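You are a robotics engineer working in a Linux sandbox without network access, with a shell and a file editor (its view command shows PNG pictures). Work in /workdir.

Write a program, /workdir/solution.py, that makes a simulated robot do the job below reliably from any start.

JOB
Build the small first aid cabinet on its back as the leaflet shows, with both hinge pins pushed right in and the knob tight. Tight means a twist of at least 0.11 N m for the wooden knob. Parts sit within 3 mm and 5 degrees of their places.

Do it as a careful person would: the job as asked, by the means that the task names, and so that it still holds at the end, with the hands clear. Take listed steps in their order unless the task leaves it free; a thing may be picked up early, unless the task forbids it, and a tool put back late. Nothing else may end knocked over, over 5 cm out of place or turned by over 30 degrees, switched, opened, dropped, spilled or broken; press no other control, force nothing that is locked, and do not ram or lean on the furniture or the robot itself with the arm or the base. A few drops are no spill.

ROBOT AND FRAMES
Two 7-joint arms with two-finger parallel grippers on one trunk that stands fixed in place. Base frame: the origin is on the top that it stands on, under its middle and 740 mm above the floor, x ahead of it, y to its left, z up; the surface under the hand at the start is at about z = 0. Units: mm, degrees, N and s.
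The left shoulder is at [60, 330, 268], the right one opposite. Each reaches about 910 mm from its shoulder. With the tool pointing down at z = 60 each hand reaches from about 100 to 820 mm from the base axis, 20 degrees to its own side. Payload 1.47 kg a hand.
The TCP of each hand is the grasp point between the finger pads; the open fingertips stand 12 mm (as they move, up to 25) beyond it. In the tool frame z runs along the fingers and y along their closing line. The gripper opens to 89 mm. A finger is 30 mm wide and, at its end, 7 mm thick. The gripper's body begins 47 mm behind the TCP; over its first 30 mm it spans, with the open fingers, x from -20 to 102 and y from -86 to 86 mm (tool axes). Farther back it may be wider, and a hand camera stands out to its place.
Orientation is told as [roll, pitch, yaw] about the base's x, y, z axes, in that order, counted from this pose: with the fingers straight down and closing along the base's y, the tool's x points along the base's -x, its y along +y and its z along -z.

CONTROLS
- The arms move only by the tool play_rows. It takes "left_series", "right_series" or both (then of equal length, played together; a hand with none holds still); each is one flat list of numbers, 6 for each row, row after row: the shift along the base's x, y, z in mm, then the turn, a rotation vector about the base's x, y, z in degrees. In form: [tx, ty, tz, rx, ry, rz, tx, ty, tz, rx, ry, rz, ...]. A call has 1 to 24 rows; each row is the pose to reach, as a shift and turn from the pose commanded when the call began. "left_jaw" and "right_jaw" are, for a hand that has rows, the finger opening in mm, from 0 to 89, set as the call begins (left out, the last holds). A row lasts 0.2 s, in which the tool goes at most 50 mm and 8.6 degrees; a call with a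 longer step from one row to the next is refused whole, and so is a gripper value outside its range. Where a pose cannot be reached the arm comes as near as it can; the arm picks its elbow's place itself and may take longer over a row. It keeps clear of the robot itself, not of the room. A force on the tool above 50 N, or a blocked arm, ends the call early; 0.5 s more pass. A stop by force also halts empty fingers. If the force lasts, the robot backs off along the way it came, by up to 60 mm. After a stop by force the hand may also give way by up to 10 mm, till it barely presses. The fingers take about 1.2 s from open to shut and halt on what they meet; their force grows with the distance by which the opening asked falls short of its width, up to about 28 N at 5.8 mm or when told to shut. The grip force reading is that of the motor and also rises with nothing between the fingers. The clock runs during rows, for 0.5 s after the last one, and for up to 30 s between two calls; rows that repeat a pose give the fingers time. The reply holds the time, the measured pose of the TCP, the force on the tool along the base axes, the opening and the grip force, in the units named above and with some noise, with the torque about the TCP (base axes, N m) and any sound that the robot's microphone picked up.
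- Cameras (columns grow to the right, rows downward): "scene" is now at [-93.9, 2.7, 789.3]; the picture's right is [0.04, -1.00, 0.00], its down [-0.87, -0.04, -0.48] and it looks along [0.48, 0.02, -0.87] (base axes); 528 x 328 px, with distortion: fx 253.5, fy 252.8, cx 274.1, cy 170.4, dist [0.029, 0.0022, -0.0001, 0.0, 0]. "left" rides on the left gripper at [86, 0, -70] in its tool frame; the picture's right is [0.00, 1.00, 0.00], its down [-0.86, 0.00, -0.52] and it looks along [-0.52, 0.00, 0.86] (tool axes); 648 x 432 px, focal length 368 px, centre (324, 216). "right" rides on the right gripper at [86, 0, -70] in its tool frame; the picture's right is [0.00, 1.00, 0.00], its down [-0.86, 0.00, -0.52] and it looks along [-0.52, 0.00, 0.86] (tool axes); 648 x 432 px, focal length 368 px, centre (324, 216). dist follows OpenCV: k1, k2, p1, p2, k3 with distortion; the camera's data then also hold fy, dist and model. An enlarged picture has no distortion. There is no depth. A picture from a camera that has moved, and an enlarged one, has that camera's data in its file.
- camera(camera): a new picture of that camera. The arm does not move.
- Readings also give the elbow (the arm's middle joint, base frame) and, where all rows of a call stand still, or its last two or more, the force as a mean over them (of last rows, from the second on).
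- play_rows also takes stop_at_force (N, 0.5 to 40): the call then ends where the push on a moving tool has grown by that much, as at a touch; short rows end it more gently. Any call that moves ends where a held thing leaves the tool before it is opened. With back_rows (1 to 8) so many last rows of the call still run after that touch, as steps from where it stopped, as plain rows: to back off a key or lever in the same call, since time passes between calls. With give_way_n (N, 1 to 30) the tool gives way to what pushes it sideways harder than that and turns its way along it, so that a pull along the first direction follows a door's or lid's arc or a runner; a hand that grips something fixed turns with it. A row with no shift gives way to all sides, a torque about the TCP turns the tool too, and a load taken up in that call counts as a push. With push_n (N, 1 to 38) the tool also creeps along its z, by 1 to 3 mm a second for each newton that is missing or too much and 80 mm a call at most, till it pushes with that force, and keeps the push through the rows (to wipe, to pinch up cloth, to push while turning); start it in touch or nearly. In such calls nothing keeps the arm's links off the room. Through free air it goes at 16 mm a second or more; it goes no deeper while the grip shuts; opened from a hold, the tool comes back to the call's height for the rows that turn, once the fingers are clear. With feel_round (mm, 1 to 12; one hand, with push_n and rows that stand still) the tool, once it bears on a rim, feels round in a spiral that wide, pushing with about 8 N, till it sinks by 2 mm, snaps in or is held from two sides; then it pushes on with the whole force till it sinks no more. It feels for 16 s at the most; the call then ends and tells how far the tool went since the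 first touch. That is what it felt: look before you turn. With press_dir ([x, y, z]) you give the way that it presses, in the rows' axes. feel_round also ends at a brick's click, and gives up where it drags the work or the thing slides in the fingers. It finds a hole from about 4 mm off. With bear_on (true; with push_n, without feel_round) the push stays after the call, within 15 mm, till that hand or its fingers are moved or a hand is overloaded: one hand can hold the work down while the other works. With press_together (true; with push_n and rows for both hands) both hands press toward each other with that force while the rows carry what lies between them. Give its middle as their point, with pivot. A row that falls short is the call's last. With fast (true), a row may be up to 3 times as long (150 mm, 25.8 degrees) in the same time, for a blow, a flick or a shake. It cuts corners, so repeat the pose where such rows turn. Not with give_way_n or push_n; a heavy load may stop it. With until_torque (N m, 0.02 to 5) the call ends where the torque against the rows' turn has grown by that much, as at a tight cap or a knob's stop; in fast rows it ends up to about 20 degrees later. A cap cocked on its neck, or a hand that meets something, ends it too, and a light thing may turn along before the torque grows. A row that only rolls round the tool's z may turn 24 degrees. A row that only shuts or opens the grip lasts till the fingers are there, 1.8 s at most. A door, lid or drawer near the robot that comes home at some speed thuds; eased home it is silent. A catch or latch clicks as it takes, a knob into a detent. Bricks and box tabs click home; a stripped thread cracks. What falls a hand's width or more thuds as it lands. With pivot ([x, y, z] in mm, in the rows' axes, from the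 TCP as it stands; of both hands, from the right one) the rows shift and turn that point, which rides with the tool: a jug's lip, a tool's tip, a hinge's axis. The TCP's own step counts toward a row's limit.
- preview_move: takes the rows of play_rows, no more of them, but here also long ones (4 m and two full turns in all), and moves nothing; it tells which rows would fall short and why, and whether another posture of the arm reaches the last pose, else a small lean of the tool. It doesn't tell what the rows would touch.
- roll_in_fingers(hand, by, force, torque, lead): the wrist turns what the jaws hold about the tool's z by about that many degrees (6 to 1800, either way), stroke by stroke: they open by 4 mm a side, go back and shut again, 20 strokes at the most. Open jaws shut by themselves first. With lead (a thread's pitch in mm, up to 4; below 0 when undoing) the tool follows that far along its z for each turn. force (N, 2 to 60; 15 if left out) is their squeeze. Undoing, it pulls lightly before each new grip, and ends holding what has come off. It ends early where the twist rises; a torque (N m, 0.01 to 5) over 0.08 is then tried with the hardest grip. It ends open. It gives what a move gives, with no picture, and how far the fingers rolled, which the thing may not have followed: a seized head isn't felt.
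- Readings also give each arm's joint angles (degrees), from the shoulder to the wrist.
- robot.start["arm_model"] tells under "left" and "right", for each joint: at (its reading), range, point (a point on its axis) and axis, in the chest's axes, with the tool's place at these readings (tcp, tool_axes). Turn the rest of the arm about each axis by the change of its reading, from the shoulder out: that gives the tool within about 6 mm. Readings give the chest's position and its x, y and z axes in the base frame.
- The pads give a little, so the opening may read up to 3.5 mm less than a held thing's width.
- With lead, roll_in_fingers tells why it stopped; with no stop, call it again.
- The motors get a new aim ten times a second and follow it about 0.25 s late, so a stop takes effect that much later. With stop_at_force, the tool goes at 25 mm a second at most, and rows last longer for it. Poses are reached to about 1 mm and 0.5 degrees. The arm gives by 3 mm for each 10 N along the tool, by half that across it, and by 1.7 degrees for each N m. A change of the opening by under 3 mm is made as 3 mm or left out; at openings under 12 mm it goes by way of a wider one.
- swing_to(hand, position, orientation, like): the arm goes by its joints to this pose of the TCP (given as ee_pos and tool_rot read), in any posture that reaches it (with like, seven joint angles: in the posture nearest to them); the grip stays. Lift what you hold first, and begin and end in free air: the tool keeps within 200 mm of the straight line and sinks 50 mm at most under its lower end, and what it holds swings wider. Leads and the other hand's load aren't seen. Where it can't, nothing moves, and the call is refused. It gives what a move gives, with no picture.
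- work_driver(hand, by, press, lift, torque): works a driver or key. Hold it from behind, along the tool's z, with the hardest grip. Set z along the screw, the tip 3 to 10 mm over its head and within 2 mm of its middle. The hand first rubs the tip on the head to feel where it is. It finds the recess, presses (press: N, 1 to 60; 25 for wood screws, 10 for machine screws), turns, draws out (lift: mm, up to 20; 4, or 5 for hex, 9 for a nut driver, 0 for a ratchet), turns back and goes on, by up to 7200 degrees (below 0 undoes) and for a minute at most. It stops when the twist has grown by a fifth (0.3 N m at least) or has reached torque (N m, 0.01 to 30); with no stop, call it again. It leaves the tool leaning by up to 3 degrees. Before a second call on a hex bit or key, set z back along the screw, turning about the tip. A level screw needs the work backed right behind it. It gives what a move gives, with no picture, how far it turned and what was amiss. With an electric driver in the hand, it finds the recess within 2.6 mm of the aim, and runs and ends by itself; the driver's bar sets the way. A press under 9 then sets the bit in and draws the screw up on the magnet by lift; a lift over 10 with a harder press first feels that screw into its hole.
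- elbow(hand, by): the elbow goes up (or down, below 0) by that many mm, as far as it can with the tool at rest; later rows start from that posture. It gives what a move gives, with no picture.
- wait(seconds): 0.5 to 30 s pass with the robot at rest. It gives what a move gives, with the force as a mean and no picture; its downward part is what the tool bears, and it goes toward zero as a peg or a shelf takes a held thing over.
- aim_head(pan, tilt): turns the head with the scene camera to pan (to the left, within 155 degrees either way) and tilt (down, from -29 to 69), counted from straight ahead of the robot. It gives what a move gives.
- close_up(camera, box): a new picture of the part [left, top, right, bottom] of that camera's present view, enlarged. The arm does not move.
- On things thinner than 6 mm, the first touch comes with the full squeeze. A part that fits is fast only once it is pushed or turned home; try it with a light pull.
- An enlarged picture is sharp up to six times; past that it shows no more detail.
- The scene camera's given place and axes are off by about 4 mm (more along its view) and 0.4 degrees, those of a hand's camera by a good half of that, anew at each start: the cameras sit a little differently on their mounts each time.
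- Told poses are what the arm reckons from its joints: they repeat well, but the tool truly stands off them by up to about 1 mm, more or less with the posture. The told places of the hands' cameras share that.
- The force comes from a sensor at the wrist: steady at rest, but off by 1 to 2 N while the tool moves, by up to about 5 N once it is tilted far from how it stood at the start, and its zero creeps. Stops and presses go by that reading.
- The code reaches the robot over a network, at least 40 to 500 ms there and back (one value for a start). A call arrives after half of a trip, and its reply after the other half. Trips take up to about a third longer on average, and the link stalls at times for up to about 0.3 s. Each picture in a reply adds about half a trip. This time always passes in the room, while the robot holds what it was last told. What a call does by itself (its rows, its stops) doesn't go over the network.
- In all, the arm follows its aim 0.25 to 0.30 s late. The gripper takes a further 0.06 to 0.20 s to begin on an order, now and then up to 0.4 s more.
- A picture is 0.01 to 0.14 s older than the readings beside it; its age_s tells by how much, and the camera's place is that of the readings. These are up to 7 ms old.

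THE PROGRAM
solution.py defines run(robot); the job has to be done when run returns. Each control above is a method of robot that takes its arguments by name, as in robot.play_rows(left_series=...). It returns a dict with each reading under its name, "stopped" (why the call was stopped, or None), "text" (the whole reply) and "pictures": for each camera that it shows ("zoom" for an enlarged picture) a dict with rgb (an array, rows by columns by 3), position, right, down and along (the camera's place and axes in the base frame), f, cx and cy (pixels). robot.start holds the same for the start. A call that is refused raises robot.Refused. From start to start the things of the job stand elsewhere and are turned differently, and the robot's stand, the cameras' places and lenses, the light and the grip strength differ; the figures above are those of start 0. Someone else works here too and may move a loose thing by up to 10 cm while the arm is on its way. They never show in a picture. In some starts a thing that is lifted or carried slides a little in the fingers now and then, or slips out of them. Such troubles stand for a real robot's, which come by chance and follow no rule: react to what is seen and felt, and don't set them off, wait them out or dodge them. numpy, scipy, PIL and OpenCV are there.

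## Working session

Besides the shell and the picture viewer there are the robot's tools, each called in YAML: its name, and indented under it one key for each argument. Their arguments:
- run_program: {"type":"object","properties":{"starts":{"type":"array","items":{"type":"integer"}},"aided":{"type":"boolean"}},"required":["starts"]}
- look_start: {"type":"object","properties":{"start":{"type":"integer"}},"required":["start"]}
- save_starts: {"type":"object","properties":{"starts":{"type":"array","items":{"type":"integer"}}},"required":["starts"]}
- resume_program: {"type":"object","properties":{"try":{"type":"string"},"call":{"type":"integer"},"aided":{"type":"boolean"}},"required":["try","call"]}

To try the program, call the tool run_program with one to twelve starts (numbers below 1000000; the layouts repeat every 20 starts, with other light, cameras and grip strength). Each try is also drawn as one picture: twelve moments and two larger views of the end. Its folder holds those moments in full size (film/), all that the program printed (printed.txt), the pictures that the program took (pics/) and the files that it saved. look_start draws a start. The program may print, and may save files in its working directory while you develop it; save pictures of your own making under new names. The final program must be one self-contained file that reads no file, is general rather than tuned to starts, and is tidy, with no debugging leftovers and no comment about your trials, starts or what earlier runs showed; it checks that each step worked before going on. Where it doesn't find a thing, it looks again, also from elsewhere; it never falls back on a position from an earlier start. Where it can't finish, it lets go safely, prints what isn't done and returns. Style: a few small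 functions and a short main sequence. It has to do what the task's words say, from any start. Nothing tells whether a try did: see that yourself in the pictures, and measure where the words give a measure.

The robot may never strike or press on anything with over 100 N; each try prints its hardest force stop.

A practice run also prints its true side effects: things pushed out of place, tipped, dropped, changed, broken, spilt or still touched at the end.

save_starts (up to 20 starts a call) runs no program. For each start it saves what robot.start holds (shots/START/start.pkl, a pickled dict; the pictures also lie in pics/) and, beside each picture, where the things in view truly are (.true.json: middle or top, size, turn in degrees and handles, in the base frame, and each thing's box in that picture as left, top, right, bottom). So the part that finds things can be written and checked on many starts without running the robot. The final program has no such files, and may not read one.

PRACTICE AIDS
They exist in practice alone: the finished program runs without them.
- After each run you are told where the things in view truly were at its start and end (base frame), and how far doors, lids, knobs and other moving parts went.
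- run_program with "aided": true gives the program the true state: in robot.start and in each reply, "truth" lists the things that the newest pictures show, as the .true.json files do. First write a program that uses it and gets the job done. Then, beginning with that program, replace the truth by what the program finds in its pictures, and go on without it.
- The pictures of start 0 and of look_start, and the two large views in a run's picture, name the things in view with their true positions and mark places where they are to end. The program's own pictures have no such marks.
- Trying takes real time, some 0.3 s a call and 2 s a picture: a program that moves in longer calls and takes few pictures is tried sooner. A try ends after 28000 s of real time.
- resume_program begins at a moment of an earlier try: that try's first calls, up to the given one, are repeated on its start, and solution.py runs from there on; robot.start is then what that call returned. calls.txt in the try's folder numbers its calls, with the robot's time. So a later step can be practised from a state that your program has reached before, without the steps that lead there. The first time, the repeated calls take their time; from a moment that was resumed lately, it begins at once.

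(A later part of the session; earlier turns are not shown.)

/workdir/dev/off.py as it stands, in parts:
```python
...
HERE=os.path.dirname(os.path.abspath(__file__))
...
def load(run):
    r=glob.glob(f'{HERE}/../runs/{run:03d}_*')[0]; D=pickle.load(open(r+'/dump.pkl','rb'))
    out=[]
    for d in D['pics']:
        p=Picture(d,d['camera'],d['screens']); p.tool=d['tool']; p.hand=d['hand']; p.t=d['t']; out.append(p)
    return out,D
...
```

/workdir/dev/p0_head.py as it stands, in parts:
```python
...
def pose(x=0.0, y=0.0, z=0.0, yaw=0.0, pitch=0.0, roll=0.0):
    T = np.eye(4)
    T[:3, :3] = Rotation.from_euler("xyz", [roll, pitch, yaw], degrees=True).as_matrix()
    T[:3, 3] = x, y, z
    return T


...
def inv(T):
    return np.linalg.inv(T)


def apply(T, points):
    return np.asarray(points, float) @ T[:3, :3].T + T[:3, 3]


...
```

```bash
cd /workdir/dev; cat > spread.py <<'E'
from rv import *
import sys
run=int(sys.argv[1])
for s in sys.argv[2:]:
    r=glob.glob(f'{HERE}/../runs/{run:03d}_start{s}')[0]; D=pickle.load(open(r+'/dump.pkl','rb')); out=[]
    for f in D['fits']:
        p=D['pics'][f['n']]
        if f['who']=='check' and p['truth']:
            g={x['name']:x for x in p['truth']}
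            if 'cabinet back panel' in g:
                B=pose(*g['cabinet back panel']['centre'],g['cabinet back panel']['yaw'])
                out.append(f['shape'][:5]+' '+'/'.join(f"{apply(inv(B),g[k]['centre'])[1]-y0:+.0f},{g[k]['tilt']}" if k in g and abs(apply(inv(B),g[k]['centre'])[1]-y0)<20 else '-' for k,y0 in (('hinge side',-90),('plain side',83))))
    print(s,' | '.join(out[:10]))
E
python3 spread.py 27 0 1 2 3 4 9 11 13 17 18 19 6; for s in 18 17; do echo == $s; W=260 ./lg 27 $s 0 999 "feel_round|>> insert" | sed 's/{.push_n.*4}//; s/goal \[[^]]*\]//; s/M \[.*q7 [-0-9.]*//; s/stopped in row 2 ([a-z]* hand)//; s/; the commanded.*went//' | grep -v ">>"; done
```

```text
0 HINGE -0,0/- | PLAIN -0,0/+0,0 | END_B +0,0/+0,0 | END_B +0,0/+0,0 | SHELF +0,0/+1,0 | SHELF +0,0/+0,0 | DIVID +0,0/+0,0 | RAIL +0,0/+0,0 | RAIL +0,0/+1,0 | RAIL -0,0/+0,0
1 HINGE +1,0/- | PLAIN +1,0/+1,0 | END_B +1,0/+0,0 | END_B +1,0/+0,0 | SHELF +1,0/+0,0 | SHELF -0,0/+0,0
2 HINGE +0,0/- | PLAIN +0,0/+1,0 | END_B +1,0/+0,0 | END_B -0,0/+0,0 | SHELF -0,0/+0,0 | SHELF -0,0/+0,0 | DIVID -0,0/+0,0 | RAIL -0,0/+0,0 | RAIL -3,5/+2,5
3 HINGE -0,0/- | PLAIN -0,0/+0,0 | END_B -0,0/+0,0 | END_B -0,0/-1,0 | SHELF -0,0/+0,0 | SHELF -0,0/+0,0 | DIVID -0,0/+0,0 | RAIL +1,0/+0,0 | RAIL +1,0/+0,0
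4 HINGE -0,0/- | PLAIN -0,0/+0,0 | END_B -0,0/+0,0 | END_B -0,0/+0,0 | SHELF -0,0/+0,0 | SHELF -0,0/+0,0 | DIVID -0,0/+0,0 | RAIL -0,0/+0,0 | RAIL -0,0/+0,0 | RAIL -0,1/+3,5
9 HINGE -0,0/- | PLAIN +1,0/+0,0 | END_B +1,0/+0,0 | END_B -0,0/+0,0 | SHELF -0,0/+0,0 | SHELF -0,0/+0,0 | DIVID -0,0/+0,0 | RAIL -0,0/+0,0 | RAIL -0,0/+0,0 | RAIL +1,0/+1,0
11 HINGE +1,0/- | PLAIN +1,0/+1,0 | END_B +1,0/+1,0 | END_B -1,0/-0,0 | SHELF -1,0/-0,0
13 HINGE +0,0/- | PLAIN +0,0/-1,0 | END_B +1,0/+0,0 | END_B +1,0/+0,0 | SHELF -0,0/+0,0 | SHELF -0,0/+0,0 | DIVID -0,0/+0,0 | RAIL +1,0/+0,0 | RAIL -3,5/+2,5
17 HINGE -0,0/- | PLAIN -0,0/-1,0 | END_B -0,0/+0,0 | END_B -0,0/+0,0 | SHELF -0,0/+0,0 | SHELF -0,0/+0,0 | DIVID -0,0/+0,0 | RAIL -0,0/+0,0 | RAIL -0,1/+3,5 | RAIL -1,2/+3,5
18 HINGE -0,0/- | PLAIN -0,0/+0,0 | END_B -0,0/+0,0 | END_B -0,0/+0,0 | SHELF -0,0/+0,0 | SHELF -0,0/+0,0 | DIVID -0,0/+0,0 | RAIL -0,0/+0,0 | RAIL +1,0/+2,3 | RAIL -1,3/+3,5
19 HINGE +0,0/- | PLAIN +0,0/-1,0 | END_B +1,0/+0,0 | END_B +0,0/+0,0 | SHELF +0,0/+0,0
6 HINGE -0,0/- | PLAIN +1,0/+0,0 | END_B +1,0/-0,0 | END_B +1,0/+0,0 | SHELF -0,0/-0,0 | SHELF -0,0/+0,0 | DIVID -0,0/+0,0 | RAIL -0,0/+0,0 | RAIL -0,0/+0,0 | RAIL +0,0/-0,0
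== 18
 106.5 l n=2   err [0.84 0.25 -15.4 -0.5 -1. -0.5] F [-0.4 0.7 0.2]  : it sank and bears again, or is held from two sides; the c
 160.3 l n=2   err [-1.1 -1.18 -14.49 -0.1 -0. -0.1] F [0. 0. 0.6]  : it sank and bears again, or is held from two sides; the command
 216.8 l n=2   err [-0.13 1.69 -48.3 -0.3 0.3 -0.6] F [-0.1 0.2 -0.7]  the left tool went since the first touch: [0.6, -1.5, -44.8]
 271.6 l n=2   err [-0.36 0.66 -50.7 0.7 -0.1 0.3] F [-0.2 0.3 -0.7]  the left tool went since the first touch: [-0.1, -0.2, -47.0]
 330.2 l n=2   err [0.1 1.83 -50.9 -0.2 0.1 -0.3] F [-0.1 0.5 -0.8]  the left tool went since the first touch: [-0.6, -1.6, -47.4]
 391.5 l n=2   err [0.13 -0.56 -69.1 -0.1 0. -0.] F [-0.2 0.4 1.3]  
 454.0 r n=2   err [-2.83 -1.83 -51.5 0.4 -0.1 0.2] F [0.7 -0.2 -0.4]  the right tool went since the first touch: [-1.8, 2.2, -48.1]
 506.4 r n=2   err [-2.81 1.06 -15.41 0.6 0.7 0.] F [0.8 -0.5 0.7]  : it sank and bears again, or is held from two sides; the 
 561.4 r n=2   err [-0.91 1.13 -15.2 -0.4 -0.3 -0.1] F [0.4 0.7 0.5]  : it sank and bears again, or is held from two sides; the c
 612.9 r n=2   err [0.57 -1.03 -24.89 0.14 -4.79 0.94] F [0.8 -0.2 0.3]  : it sank and bears again, or is held from two sides; th
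== 17
 97.6 l n=2   err [0.18 0.32 -17.5 -0.42 -5.7 -0.49] F [0.4 -0.6 -1.4]  : it sank and bears again, or is held from two sides; the co
 173.9 l n=2   err [1.03 -1.13 -14.9 0. -0.2 1.3] F [0.8 2.4 1.4]  the left tool went since the first touch: [1.1, 1.0, -0.6]
 228.1 l n=2   err [0.45 -1.69 -58.6 0.59 -0.51 -1.4] F [-0.6 0. -0.4]  the left tool went since the first touch: [-1.0, 2.3, -55.0]
 282.6 l n=2   err [-0.51 -0.02 -58. 0. -0.2 0.3] F [0. -1.8 -0.8]  
 342.3 l n=2   err [1.29 2.54 -50.99 -0.8 -0.6 -0.41] F [-0.2 0.1 0.3]  the left tool went since the first touch: [-1.9, -2.8, -47.9]
 397.6 l n=2   err [-0.59 -0.05 -52.2 -0.6 0.2 -0.3] F [0.6 -0.1 -0.4]  the left tool went since the first touch: [-0.5, -0.2, -47.4]
 468.6 r n=2   err [1.77 2.12 -61.6 -0.2 -0. 0.2] F [-2.7 3.3 3.]  the right tool went since the first touch: [2.4, -2.1, -0.1]
 531.2 r n=2   err [0.37 0.15 -15.9 0.1 0.2 0.] F [0.3 0. 1.3]  : it sank and bears again, or is held from two sides; the comm
 591.7 l n=2   err [-2.7 -2.13 -19.19 -0.05 2.5 -2.8] F [-0.9 -0.4 1.]  : it sank and bears again, or is held from two sides; th
 686.8 l n=2   err [1.34 0.6 -16.3 0. -0. 0.5] F [-1.2 0.1 0.8]  : it sank and bears again, or is held from two sides; the c
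```

```bash
cd /workdir/dev; f() { W=400 ./lg $@ | sed 's/M \[[^]]*\] //; s/q7 [-0-9.]*//; s/by as much as.*//; s/err \[[^]]*\] //' | cut -c1-170; }; echo == 11; f 27 11 355 367; echo == 19; f 27 19 455 520; echo == 6; f 27 6 488 499; echo == 24:19; f 24 19 556 567; echo == 21:19; grep -n -B8 -m1 "slipped" ../runs/021_start19/log.txt | sed 's/  */ /g; s/err \[[^]]*\] //; s/M \[[^]]*\] //' | cut -c1-150
```

```text
== 11
 355.5 l n=4 goal [338.94 284.69 121.98 0. 0. -167.24] F [0. 0.1 0.2] w 88.8  
 357.2 l n=1 {'left_jaw': 22.0} goal [338.8 284.7 121.9 -0.2 -0.1 -167.4] F [0. 0.1 0.3] w 22.0  
 357.2 PIC 36 left [338.8 284.8 121.8 -0.2 -0.1 -167.4]
 357.2 FIT take SHELF pic 36 moved [-0. -0.16 -0.45 -0. 0. -0.03] like 0.96 -> [319.41 280.43 70.53 -0. 0. -167.26]
 358.8 l n=3 goal [319.41 280.43 111.53 0. 0. -167.26] F [0.3 0.2 0.2] w 22.0  
 361.9 l n=12 touch=6 goal [320. 280.4 56.7 0.2 -0.1 -167.4] F [0.2 0.6 0.3] w 22.0  
 363.2 l n=1 {'left_jaw': 0.0} goal [319.9 280.5 56.4 0.2 -0.1 -167.4] F [-0.1 0.4 0.3] w 12.0  
 364.7 l n=4 goal [319.7 280.5 91.9 0.2 -0.1 -167.4] F [0. 0.3 -0.3] w 12.0  
 364.7 >> insert left
 366.0 l n=3 goal [319.8 280.2 190. 0.2 -0.1 -167.4] F [0.5 0. -0.2] w 12.0  
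 366.0 TROUBLE the shelf slipped out of the fingers
== 19
 456.7 l n=2 {'push_n': 3.0, 'feel_round': 4} goal [310.8 -64.9 124.6 -0.1 -0.1 -0.1] F [0. 0. 0.] w 12.0  stopped in row 2 (left hand): it sank and bears again, or is he
 456.7 offset shelf [-1.03 -2.02 59.79] 656
 456.7 offset shelf [-1.03 -2.02 59.79] 657
 459.2 l n=14 touch=8 goal [310.4 -66.2 51.91 0.5 0.6 0.7] F [-0.6 0.3 0.8] w 12.0  STOP8 
 459.2 offset shelf [-0.26 -1.32 29.69] 658
 459.2 offset shelf [-0.26 -1.32 29.69] 660
 462.4 l n=11 touch=15 goal [311.1 -65.5 131.91 0.5 0.9 0.6] F [-0.4 -0.2 -0.9] w 12.0  
 463.7 l n=2 goal [310.5 -66.1 190. 0.6 0.4 0.6] F [-0.6 -0.2 -0.7] w 12.0  
 465.2 l n=3 goal [311.61 -64.29 161.9 -0. -0.1 0.1] F [-0.3 -0.1 -0.6] w 12.0  
 466.3 l n=1 {'left_jaw': 0.0} goal [311.9 -64.3 162. -0.2 0.2 0.2] F [-0.5 -0.2 -0.7] w 12.0  
 466.3 PIC 37 left [311.9 -64.4 162.2 -0.2 0.2 0.2]
 466.3 INHAND shelf 37 [1.7 -0.6 -28.4] tilt 24
 466.3 FIT refit joined pic 37 moved [1.19 -0.39 0.29 0.01 0.04 0.03] like 0.84 -> [311.62 -23.48 12.41 0.01 0.04 -89.87]
 468.4 l n=3 goal [311.23 -61.48 161.9 -0. -0.1 0.13] F [-0.3 -0.1 -0.6] w 12.0  
 470.7 l n=7 touch=3 goal [311.7 -62.4 131.7 -0.1 -0.3 0.2] F [-0.5 -0.2 -0.6] w 12.0  
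 474.0 l n=12 touch=2 goal [311.5 -61.7 116. -0.1 -0.3 0.2] F [-0.5 -0.2 -0.7] w 12.0  
 474.0 TROUBLE the shelf meets nothing
 477.9 l n=15 touch=15 goal [311.5 -61.7 186.1 -0.1 -0.3 0.2] F [-0.2 -0.1 -0.7] w 12.0  
 479.0 l n=1 goal [311.2 -61.6 190. -0.1 -0.3 0.2] F [-0.2 0. -0.5] w 12.0  
 484.4 l n=22 goal [262.74 212.52 189.85 -0.02 -0.14 153.47] F [-0.3 -0.5 -0.7] w 12.0  
 486.3 l n=5 goal [251.7 274.8 190. 0. -0.1 -171.7] F [-0.5 0.1 -0.9] w 12.0  
 488.2 l n=5 goal [251.7 274.8 102. 0. -0.1 -171.7] F [-0.4 0. -0.5] w 12.0  
 490.1 l n=11 touch=5 goal [251.8 274.9 56.3 0.3 -0.1 -171.5] F [-0.2 0. -0.6] w 12.0  STOP5 
 491.9 l n=1 {'left_jaw': 20.0} goal [252.4 275. 89.5 0.3 -0.1 -171.5] F [-0.3 0.1 0.1] w 20.1  
 493.8 l n=5 goal [252.6 275.4 150.2 0.3 -0.1 -171.5] F [-0.4 0. 0.] w 20.4  
 493.8 >> find left shelf
 496.0 l n=1 {'left_jaw': 89.0} goal [251.7 275. 150.6 0.3 -0.1 -171.6] F [-0.4 -0.2 -0.1] w 88.5  
 497.4 l n=1 goal [251.7 275.1 190. 0.3 -0.1 -171.5] F [-0.4 -0.2 0.2] w 88.5  
 499.5 l n=6 goal [348.14 289.33 387.95 0. 21. 180.] F [0. -0.8 0.3] w 88.5  
 501.0 l n=3 goal [348.14 289.33 387.95 0. 21. 180.] F [-0.1 -0.7 0.] w 88.5  
 501.0 PIC 38 left [347.3 289.1 386.9 0.1 20.8 -179.8]
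 501.0 cand SHELF 38 0.96 [249.8 275.31 -171.21]
 501.0 cand SHELF 38 0.68 [249.79 275.3 8.8]
 501.0 cand SHELF 38 0.57 [318.4 99.83 0.18]
 501.0 >> take left shelf
 504.4 l n=6 goal [269.56 278.37 190. 0. 0. -171.21] F [-0.4 -0.3 0.] w 88.5  
 506.1 l n=4 goal [269.56 278.37 122.01 0. 0. -171.21] F [-0.3 -0.2 0.1] w 88.5  
 508.2 l n=1 {'left_jaw': 22.0} goal [270. 278.4 122.3 0.1 0.3 -171.4] F [-0.3 -0.3 0.] w 21.6  
 508.2 PIC 39 left [269.9 278.3 122.2 0.2 0.3 -171.4]
 508.2 FIT take SHELF pic 39 moved [-0.89 0.62 0.02 0. -0.01 -0.] like 0.96 -> [250.78 274.84 71.03 0. -0.01 -171.21]
 510.3 l n=3 goal [250.78 274.84 112.03 0. 0. -171.21] F [-0.3 -0.1 0.] w 21.6  
 513.6 l n=12 touch=6 goal [250.9 275.2 56.9 0.1 -0.2 -170.9] F [-0.4 -0.1 0.2] w 21.6  
 515.4 l n=1 {'left_jaw': 0.0} goal [250.6 274.8 57.2 0.1 -0.2 -170.9] F [0.1 0.1 0.4] w 12.0  
 517.1 l n=4 goal [250.7 274.7 92.3 -0.1 -0.2 -170.9] F [-0.7 -0.1 -1.] w 12.0  
 517.1 >> insert left
 518.6 l n=3 goal [250.7 275.1 190. -0.1 -0.2 -170.9] F [-0.3 -0.1 -0.8] w 12.0  
 518.6 TROUBLE the shelf slipped out of the fingers
== 6
 488.8 r n=5 goal [375.19 -393.85 109.99 0. 0. -167.55] F [0.6 -0.1 -0.7] w 88.8  
 491.0 r n=1 {'right_jaw': 19.0} goal [375.3 -393.6 110.1 -0.3 0. -167.2] F [0.7 0. -0.5] w 19.2  
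 491.0 PIC 39 right [375.3 -393.6 110.1 -0.2 0.1 -167.2]
 491.0 FIT take DIVIDER pic 39 moved [-0.55 0.04 -0.07 0. -0. 0.03] like 0.46 -> [356.2 -398.08 54.92 0. -0. -167.52]
 493.1 r n=3 goal [356.2 -398.08 99.92 0. 0. -167.52] F [0.3 0. 0.1] w 19.2  
 496.4 r n=12 touch=6 goal [356.5 -398.1 45. -0.2 0.1 -167.6] F [0.2 -0.3 -0.5] w 19.2  
 497.9 r n=1 {'right_jaw': 0.0} goal [356.4 -398.4 45.2 -0.2 0.1 -167.7] F [0.3 -0.3 -0.5] w 8.8  
 497.9 TROUBLE the divider slipped out of the fingers
== 24:19
 556.0 l n=3 touch=5 goal [263.45 186.99 118.16 0. 0. -171.35] F [-0.5 0. -0.1] w 21.9  
 557.5 l n=3 touch=5 goal [263.45 186.99 118.16 0. 0. -171.35] F [-0.3 -0.1 0.1] w 21.9  
 561.0 l n=13 touch=6 goal [263.7 187. 63.8 -0. -0.3 -171.5] F [-0.4 -0.2 0.] w 21.9  
 562.8 l n=1 {'left_jaw': 0.0} goal [263.2 187.2 63.8 -0.1 -0.3 -171.4] F [-0.3 -0.5 0.2] w 12.0  
 564.5 l n=4 goal [263.2 187.2 98.8 0. -0.3 -171.4] F [-0.2 -0.1 -1.6] w 12.0  
 564.5 >> insert left
 566.1 l n=3 goal [263.8 187.1 190. 0. -0.3 -171.4] F [-0.4 -0.2 -1.3] w 12.0  
 566.1 TROUBLE the plain side slipped out of the fingers
== 21:19
57- 88.2 FIT take HINGE_SIDE pic 15 moved [-0.98 0.47 -0.28 -0. -0.02 0.06] like 0.95 -> [ 257.82 231.37 78.8 -0. -0.02 -171.68]
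58- 92.6 l n=14 {'stop_at_force': 6} goal [257.82 231.37 80.8 0. 0. 8.32] F [-0.7 -0.2 0.3] w 25.5 q7 -100.3 
59- 94.3 l n=1 {'left_jaw': 0.0} goal [257.5 231.4 81.4 0.1 -0.1 8.4] F [0.1 0.2 0. ] w 12.0 q7 -100.4 
60- 94.3 PIC 16 left [257.7 231.6 81.1 0.2 0.2 8.4]
61- 94.3 FIT take HINGE_SIDE pic 16 moved [-0.49 0.77 0.03 0. 0.01 -0.03] like 0.88 -> [ 258.38 230.93 78.82 -0.2 -0. -171.63]
62- 96.5 l n=4 goal [257.7 231.6 116.1 0.2 0.2 8.4] F [-0.1 0. -1.3] w 12.0 q7 -101.5 
63- 96.5 >> insert left
64- 97.8 l n=2 goal [257.5 231.6 190. 0. 0.1 8.4] F [-0.1 -0.1 -1.2] w 12.0 q7 -101.8 
65: 97.8 TROUBLE the hinge side slipped out of the fingers
```

```bash
cd /workdir/dev; for a in 027_start11 027_start19 027_start6 024_start19 021_start19; do echo == $a; grep -A2 -m1 "slipped" ../runs/$a/log.txt | tail -2 | sed 's/  */ /g; s/\[ /[/g; s/M \[[^]]*\] //' | cut -c1-420; done;  W=400 ./lg 27 19 440 457 | sed 's/M \[[^]]*\] //; s/q7 [-0-9.]*//; s/by as much as.*//' | cut -c1-250
```

```text
== 027_start11
 368.0 l n=8 goal [391.15 1.62 190. 0. -0.1 173.45] err [21.97 -58.55 0.36 0.01 -0.1 4.25] F [0.1 0. 0.1] w 0.0 q7 29.0 stopped in row 7 (left hand): the held thing left the tool; the commanded pose is now the measured one heard: thud
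 368.0 >> find left shelf
== 027_start19
 520.9 l n=22 goal [300.35 -2.41 189.93 -0.02 -0.2 35.12] err [86.67 185.53 -0.57 0.4 -0.02 111.88] F [-0.4 -0.2 -0.3] w 0.0 q7 20.6 stopped in row 7 (left hand): the held thing left the tool; the commanded pose is now the measured one heard: thud
 520.9 >> find left shelf
== 027_start6
 499.9 r n=4 goal [356.2 -398.3 80. -0.2 0.1 -167.7] err [-0.03 0.31 0.2 0. -0. -0. ] F [0.5 -0.3 -0.2] w 0.0 q7 15.1 stopped in row 4 (right hand): the held thing left the tool; the commanded pose is now the measured one
 499.9 >> find right divider
== 024_start19
 567.7 l n=14 goal [364.85 -89.84 190. 0. -0.3 90.52] err [197.69 70.64 -1.24 -0.02 -0.01 69.78] F [-0.6 -0.2 0. ] w 0.0 q7 26.4 stopped in row 5 (left hand): the held thing left the tool; the commanded pose is now the measured one
 567.7 >> find left plain side
== 021_start19
 101.2 l n=12 goal [261.89 -90.68 190.61 0.06 0.17 90.5 ] err [13.89 0.07 0.03 -0.06 -0.17 -3.7 ] F [-0.1 0. 0. ] w 0.0 q7 -29.1 stopped in row 12 (left hand): the held thing left the tool; the commanded pose is now the measured one
 101.2 >> find left hinge side
 442.1 l n=8 touch=3 goal [311.6 -60.7 131.6 -0.1 -0.1 -0.1] err [-0.2 0.2 0.2 0. -0. 0.5] F [-0.5 -0.1 -0.5] w 12.0  
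 444.8 l n=12 touch=2 goal [311.4 -60.5 115.8 -0.1 -0.1 0.4] err [0.51 -0.01 6.1 -0. -0. 0.] F [-0.5 -0.3 0.1] w 12.0  STOP9 
 444.8 offset shelf [0.3 3.82 65.79] 653
 446.2 l n=3 goal [311.61 -64.29 124.9 -0. -0.1 0.1] err [-0.81 -0.61 -0.3 -0.1 0. -0.2] F [-0.2 0. -0.6] w 12.0  
 456.7 l n=2 {'push_n': 3.0, 'feel_round': 4} goal [310.8 -64.9 124.6 -0.1 -0.1 -0.1] err [-0.41 -1.29 -8.9 0.6 0.7 0.8] F [0. 0. 0.] w 12.0  stopped in row 2 (left hand): it sank and bears again, or is held from two sides; the commanded pose is now 
 456.7 offset shelf [-1.03 -2.02 59.79] 656
 456.7 offset shelf [-1.03 -2.02 59.79] 657
```

```bash
cd /workdir/dev; f() { W=400 ./lg $@ | sed 's/M \[[^]]*\] //; s/q7 [-0-9.]*//; s/by as much as.*//; s/goal \[[^]]*\] //; s/stopped in row 2 ([a-z]* hand): it sank[^;]*; the commanded pose is now the measured one/SANK/; s/the [a-z]* tool went since the first touch//' | cut -c1-150; }; echo == 13; f 27 13 318 357 "feel|offset.* 65[38]|INHAND"; echo == 1;  f 27 1 440 598 "feel|offset.* 65[38]|INHAND|FIT"; echo == 4; f 27 4 540 560; grep -A1 "not get" ../runs/027_start4/log.txt | grep -v TROUB | sed 's/  */ /g; s/\[ /[/g; s/M \[[^]]*\] //' | cut -c1-300 | grep -v "^--"; echo == 0; f 27 0 630 638
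```

```text
== 13
 331.4 offset end board [0.73 4.67 69.69] 653
 339.9 l n=2 {'push_n': 3.0, 'feel_round': 4} err [0.21 0.51 -11.4 -0.01 -3.9 -0.2] F [-0.2 0.3 -0.5] w 12.0  SANK : [-0.4, -0.2, -8.4]
 339.9 offset end board [0.39 -0.78 57.29] 656
 339.9 offset end board [0.39 -0.78 57.29] 657
 342.2 offset end board [1.51 -0.71 28.78] 658
 342.2 offset end board [1.51 -0.71 28.78] 660
== 1
 441.8 offset shelf [0.91 4.24 65.63] 653
 467.6 l n=2 {'push_n': 3.0, 'feel_round': 4} err [-4.71 2.02 -68.8 -0.3 -0.4 0.1] F [0.2 -3.4 0.7] w 12.1  : [-6.0, 2.0, -0.1]
 467.6 offset shelf [-5.78 2.61 -0.] 656
 467.6 offset shelf [-5.78 2.61 -0.] 657
 468.7 offset shelf [-5.77 2.78 -0.] 658
 521.1 offset divider [0.16 4.68 65.02] 653
 541.1 r n=2 {'push_n': 3.0, 'feel_round': 4} err [1.33 0.82 -10.3 -0.1 -0.1 -1.5] F [-0.3 -0.1 3.2] w 9.0  : [0.8, -1.5, 0.0]
 541.1 offset divider [1.99 0.83 50.6] 656
 541.1 offset divider [1.99 0.83 50.6] 657
 542.2 offset divider [1.68 0.55 49.3] 658
 542.2 offset divider [1.68 0.55 49.3] 660
 552.5 offset divider [-0.13 3.98 59.3] 653
 558.4 r n=2 {'push_n': 3.0, 'feel_round': 4} err [0.29 -0.28 -14.6 -0. -0.7 -0.] F [-0.4 -0.1 0.4] w 9.0  SANK : [-0.5, -0.6, -10.9]
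 558.4 offset divider [0.6 -0.05 46.61] 656
 558.4 offset divider [0.6 -0.05 46.61] 657
 559.5 offset divider [0.61 0.05 46.51] 658
 559.5 offset divider [0.61 0.05 46.51] 660
 570.2 offset divider [0.07 4.65 57.5] 653
 576.4 r n=2 {'push_n': 3.0, 'feel_round': 4} err [1.24 -0.37 -14. -0. -0.7 0.] F [-0.2 0.2 0.5] w 9.0  SANK : [-0.5, -1.5, -11.2]
 576.4 offset divider [0.88 -0.39 47.2] 656
 576.4 offset divider [0.88 -0.39 47.2] 657
 577.4 offset divider [0.48 -0.37 47.] 658
 577.4 offset divider [0.48 -0.37 47.] 660
 587.8 offset divider [-0.29 3.36 58.3] 653
 593.8 r n=2 {'push_n': 3.0, 'feel_round': 4} err [1.58 0.05 -14.7 0. -0.6 0.5] F [-0.4 0.1 0.5] w 9.0  SANK : [-0.3, -1.3, -11.6]
 593.8 offset divider [0.89 0.23 46.61] 656
 593.8 offset divider [0.89 0.23 46.61] 657
 594.8 offset divider [0.69 0.33 46.51] 658
 594.8 offset divider [0.69 0.33 46.51] 660
== 4
 540.8 r n=12 err [0.58 0.31 0.4 -0.2 -0.1 0.08] F [-0.9 0. 0.3] w 88.8  
 542.6 r n=5 err [-0.67 -0.09 -0.16 0.2 0.1 -0.02] F [-0.8 0.2 0.3] w 88.8  
 544.6 r n=1 {'right_jaw': 22.0} err [0.08 0.11 -0. 0. -0. -0.] F [-0.7 0.1 0.3] w 22.1  
 544.6 PIC 49 right [148.7 -26.5 91.3 0.2 0.1 -99.2]
 544.6 FIT take RAIL pic 49 moved [0.97 -0.03 -0.03 -0. 0.01 0.02] like 0.94 -> [145.57 -45.87 11.94 -0. 0.01 80.84]
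 546.3 r n=3 err [-0.28 0.08 0.46 0.2 0.1 -0.04] F [-0.8 0.2 -0.3] w 22.1  
 549.7 r n=13 touch=6 err [1.08 -0.43 -0.3 -0.5 -0.1 -0.] F [-0.9 0. 0.3] w 22.1  
 551.3 r n=1 {'right_jaw': 0.0} err [-0.02 0.1 0. 0. 0.1 -0.1] F [-0.9 -0.1 0.3] w 12.0  
 552.9 r n=4 err [-0.54 0.22 0. -0. -0. -0.] F [-0.7 -0.2 -0.2] w 12.0  
 552.9 >> insert right
 554.4 r n=4 err [0.26 0.24 0.3 0.1 -0. 0.1] F [-1. 0.2 0.1] w 12.0  
 556.2 r n=12 err [154.48 56.93 0.27 0.05 -0.28 55.02] F [-0.8 0. -0.2] w 12.0  right hand out of reach, approached as far as the arm can: row 5 (row 
 556.2 TROUBLE the right hand does not get through
 560.2 r n=16 {'stop_at_force': 15} goal [225.3 -19.7 260. 0. -0.2 -127.6] err [0.3 0.1 -0.7 0. -0.1 0.1] F [-0.6 0. -0.3] w 12.0 q7 -41.9 
 601.8 r n=16 {'stop_at_force': 15} goal [225.9 -19.4 259.7 0.2 0. -127.6] err [0.5 0.01 -0. 0. 0. 0.1 ] F [-0.8 -0.1 -0.2] w 12.0 q7 -41.9 
 641.4 r n=16 {'stop_at_force': 15} goal [225.1 -20. 260.1 0. 0. -126.9] err [0.56 -0.08 -0.1 0. 0. 0. ] F [-0.6 0.4 -0.1] w 12.0 q7 -42.1 
 696.5 r n=16 {'stop_at_force': 15} goal [226.5 -20.6 259.8 0.1 0. -127. ] err [-0.34 -0.38 0.3 0.1 0. -0. ] F [-0.5 0. -0.1] w 12.0 q7 -42.5 
 713.2 >> find right rail
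== 0
 632.7 r n=12 touch=6 err [-0.11 0.76 -0.25 0. -0. -0.] F [-0.8 -0.5 -0.8] w 21.4  
 634.2 r n=1 {'right_jaw': 0.0} err [-1.8 1.86 5.49 -0. -0.13 -0.06] F [-0.7 -0.4 -0.8] w 0.0  stopped in row 1 (right hand): the force on the tool pa
 635.4 r n=1 {'right_jaw': 22.0} err [-0. 0. -0.32 -0. -0. 0.] F [-0.8 -0.3 -0.7] w 22.1  stops so far: 1, the hardest at 50 N
 635.4 TROUBLE the fingers missed the rail
 635.4 >> find right rail
 637.3 r n=1 {'right_jaw': 89.0} err [0.01 -0.54 0.28 -0.1 0.03 0.1] F [-2.8 -0.3 -1.9] w 88.4  stops so far: 1, the hardest at 50 N
```

```bash
cd /workdir/dev; ls; wc -l p*.py devtools.py; cat p0_head.py p1_shapes.py
```

```text
bias.py
devtools.py
h1.py
kin.py
lg
mk.sh
mont.py
off.py
old
p0_head.py
p1_shapes.py
p2_vision.py
p3_hands.py
p4_job.py
rv.py
s0.py
s1.py
spread.py
stop_door.py
tilt.py
x1.py
x2.py
x3.py
   65 p0_head.py
  121 p1_shapes.py
  156 p2_vision.py
  134 p3_hands.py
  355 p4_job.py
   85 devtools.py
  916 total
"""Builds the first aid cabinet of the leaflet, lying on its back.

Every part is found by fitting its outline to pictures of the hand cameras. A pose is a 4 x 4
matrix in mm. A part's origin is the middle of its top face, with x along its length and z up.
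"""
import itertools
from dataclasses import dataclass

import cv2
import numpy as np
from scipy.spatial.transform import Rotation


class Trouble(Exception):
    """A step did not work."""


# ---------------------------------------------------------------- poses

def pose(x=0.0, y=0.0, z=0.0, yaw=0.0, pitch=0.0, roll=0.0):
    T = np.eye(4)
    T[:3, :3] = Rotation.from_euler("xyz", [roll, pitch, yaw], degrees=True).as_matrix()
    T[:3, 3] = x, y, z
    return T


def nudge(step):
    """The pose for a shift and a rotation vector in degrees."""
    T = pose(*step[:3])
    T[:3, :3] = Rotation.from_rotvec(step[3:], degrees=True).as_matrix()
    return T


def as_step(T):
    return np.r_[T[:3, 3], Rotation.from_matrix(T[:3, :3]).as_rotvec(degrees=True)]


def inv(T):
    return np.linalg.inv(T)


def apply(T, points):
    return np.asarray(points, float) @ T[:3, :3].T + T[:3, 3]


def yaw_of(T):
    return np.degrees(np.arctan2(T[1, 0], T[0, 0]))


def wrap(angle):
    return (angle + 180) % 360 - 180


def level(T):
    return pose(*T[:3, 3], yaw_of(T))


def distance(T, point):
    """How far a pose is from a point, seen from above."""
    return np.linalg.norm(T[:2, 3] - point[:2])


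def unit(v):
    return v / np.maximum(np.linalg.norm(v, axis=-1, keepdims=True), 1e-9)


# ---------------------------------------------------------------- shapes of the parts

# Weights of red, green and blue under which a material is brighter than what is around it.
PALE, RED, GREEN = (0.5, 0.5, 0), (1.5, -1.5, 0), (-0.5, 1, 0)
BRASS, STEEL, SHINY = (0, 1, -1.5), (-0.7, 0, 1), (1, 0, -0.4)


def edge(a, b, out, tint, gap=4.0):
    """Rows of [point, tangent, outward direction, tint] along a straight edge."""
    a, b = np.array(a, float), np.array(b, float)
    count = max(2, round(np.linalg.norm(b - a) / gap))
    points = a + (b - a) * ((np.arange(count) + 1) / (count + 1))[:, None]
    return np.c_[points, np.tile(np.r_[unit(b - a), out, tint], (count, 1))]


def outline(corners, z=0.0, tint=PALE, gap=4.0):
    """The rim of a level face, anticlockwise round the material."""
    corners = np.c_[corners, np.full(len(corners), z)]
    return np.vstack([edge(a, b, np.cross(unit(b - a), (0, 0, 1)), tint, gap)
                      for a, b in zip(corners, np.roll(corners, -1, 0))])


def rectangle(length, width, x=0.0, y=0.0):
    return [(x + i * length / 2, y + j * width / 2) for i, j in ((-1, -1), (1, -1), (1, 1), (-1, 1))]


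def block(length, width, top, foot, x=0.0, y=0.0):
    return [(x - length / 2, y - width / 2, foot), (x + length / 2, y + width / 2, top)]


class Shape:
    """What shows of a part (fixed edges, and contours that depend on the eye) and what it hides."""

    def __init__(self, edges, blocks, contours=()):
        self.edges = np.vstack([np.zeros((0, 12)), *edges])
        self.blocks, self.contours = np.array(blocks, float), contours

    def seen_from(self, eye):
        return np.vstack([self.edges, *(contour(eye) for contour in self.contours)])


def board(length, thick, height, cuts=(), cut_width=13, cut_depth=5, extra=()):
    """A board on edge, with grooves or notches at the given places in its +y face."""
    corners = rectangle(length, thick)
    for x in sorted(cuts, reverse=True):
        a, b, c, d = rectangle(cut_width, cut_depth, x, (thick - cut_depth) / 2)
        corners[-1:-1] = c, b, a, d
    return Shape([outline(corners, gap=3)], [block(length, thick, 0, -height), *extra])


def turned(profile, tint, frame=np.eye(4)):
    """The contour, for any eye, of a round piece given by (radius, z) from foot to top."""
    profile = np.array(profile, float)
    normals = unit(np.diff(profile, axis=0))[:, ::-1] * (1, -1)
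    angles = np.linspace(0, 2 * np.pi, 36, endpoint=False)
    radial = np.c_[np.cos(angles), np.sin(angles), 0 * angles]

    def contour(eye):
        eye = apply(inv(frame), eye)
        facing = [n[0] * (radial @ eye - r) + n[1] * (eye[2] - z) > 0 for (r, z), n in zip(profile, normals)]
        rows = []
        for i, (r, z) in enumerate(profile[1:-1]):
            n = normals[i] + normals[i + 1]
            rim = np.c_[r * radial + (0, 0, z), np.cross((0, 0, 1), radial), n[0] * radial + (0, 0, n[1]), [tint] * 36]
            rows.append(rim[facing[i] != facing[i + 1]])
        for (r, z), (r2, z2), n in zip(profile, profile[1:], normals):
            cosine = (r * n[0] - n[1] * (eye[2] - z)) / (n[0] * np.hypot(*eye[:2]) + 1e-9)
            for turn in (-1, 1) if abs(cosine) < 1 else ():
                out = pose(yaw=np.degrees(np.arctan2(eye[1], eye[0]) + turn * np.arccos(cosine)))[:3, 0]
                rows.append(edge(r * out + (0, 0, z), r2 * out + (0, 0, z2), out, tint, gap=1.5))
        return carried(frame, np.vstack(rows))
    return contour


def bar(length, width, height, tint):
    """The contour, for any eye above it, of a square bar."""
    rim = outline(rectangle(length, width), tint=tint, gap=3)

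    def contour(eye):
        rows = rim.copy()
        rows[np.sum((eye - rim[:, :3]) * rim[:, 6:9], 1) > 0, 2] -= height
        return rows
    return contour


def carried(T, rows):
    return np.c_[apply(T, rows[:, :3]), rows[:, 3:6] @ T[:3, :3].T, rows[:, 6:9] @ T[:3, :3].T, rows[:, 9:]]


END_X, SHELF_X, RAIL_X, SIDE_Y = (-126, 126), (-42, 42), (-100, -16, 68), 83
GROOVES = END_X + SHELF_X
MORTISES = [rectangle(41, 13, x, y)[::-1] for x in (-85, 85) for y in (-SIDE_Y, SIDE_Y)]

PANEL = Shape([outline(c) for c in [rectangle(280, 190), *MORTISES]], [block(280, 190, 0, -12)])
HINGE_SIDE = board(280, 12, 66, GROOVES + RAIL_X, extra=[block(18, 14, 12, -18, x, -13) for x in (-131, 131)])
PLAIN_SIDE = board(280, 12, 66, GROOVES + tuple(-x for x in RAIL_X))
END_BOARD = board(163, 12, 66)
SHELF = board(163, 12, 58, [0], 10, 4)
DIVIDER = board(79, 9, 50)
RAIL = Shape([], [block(163, 12, 0, -12)], [bar(163, 12, 12, RED)])
CROSS = [apply(pose(yaw=yaw), (x, y, 0))[:2] for yaw in (0, 90, 180, 270) for x, y in ((33, -11), (33, 11), (11, 11))]
DOOR = Shape([outline(rectangle(280, 178)), outline(rectangle(200, 104)[::-1]), outline(CROSS, 12, GREEN),
              *(edge((x + 9 * s, -90, 2), (x + 9 * s, -97, 2), (s, 0, 0), SHINY, 1) for x in (-112.5, 112.5) for s in (-1, 1))],
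             [*(block(280, 37, 0, -12, 0, y) for y in (-70.5, 70.5)), *(block(40, 178, 0, -12, x) for x in (-120, 120)),
              block(66, 22, 12, 0), block(22, 66, 12, 0),
              *(block(18, 36, 2, -12, x, -85) for x in (-112.5, 112.5))])
KNOB = Shape([], [block(21, 21, -4, -14)], [turned([(0, -14), (15, -14), (15, -4), (0, 0)], RED),
                                           turned([(0, -30), (9, -30), (9, -14)], RED)])
PIN = Shape([], [block(14, 8, 4, -4, 7.5)], [turned([(0, 0), (5, 0), (6, 1), (6, 14), (5, 15), (0, 15)], BRASS, pose(pitch=90)),
                                            turned([(0, -39), (1.2, -39), (2.5, -35), (2.5, 0)], STEEL, pose(pitch=90))])


def joined(parts):
    """One shape from (shape, pose) pairs that stand square to each other."""
    edges, blocks = [], []
    for shape, T in parts:
        edges.append(carried(T, shape.edges))
        blocks.extend(np.sort(apply(T, shape.blocks), axis=1))
    return Shape(edges, blocks)
```

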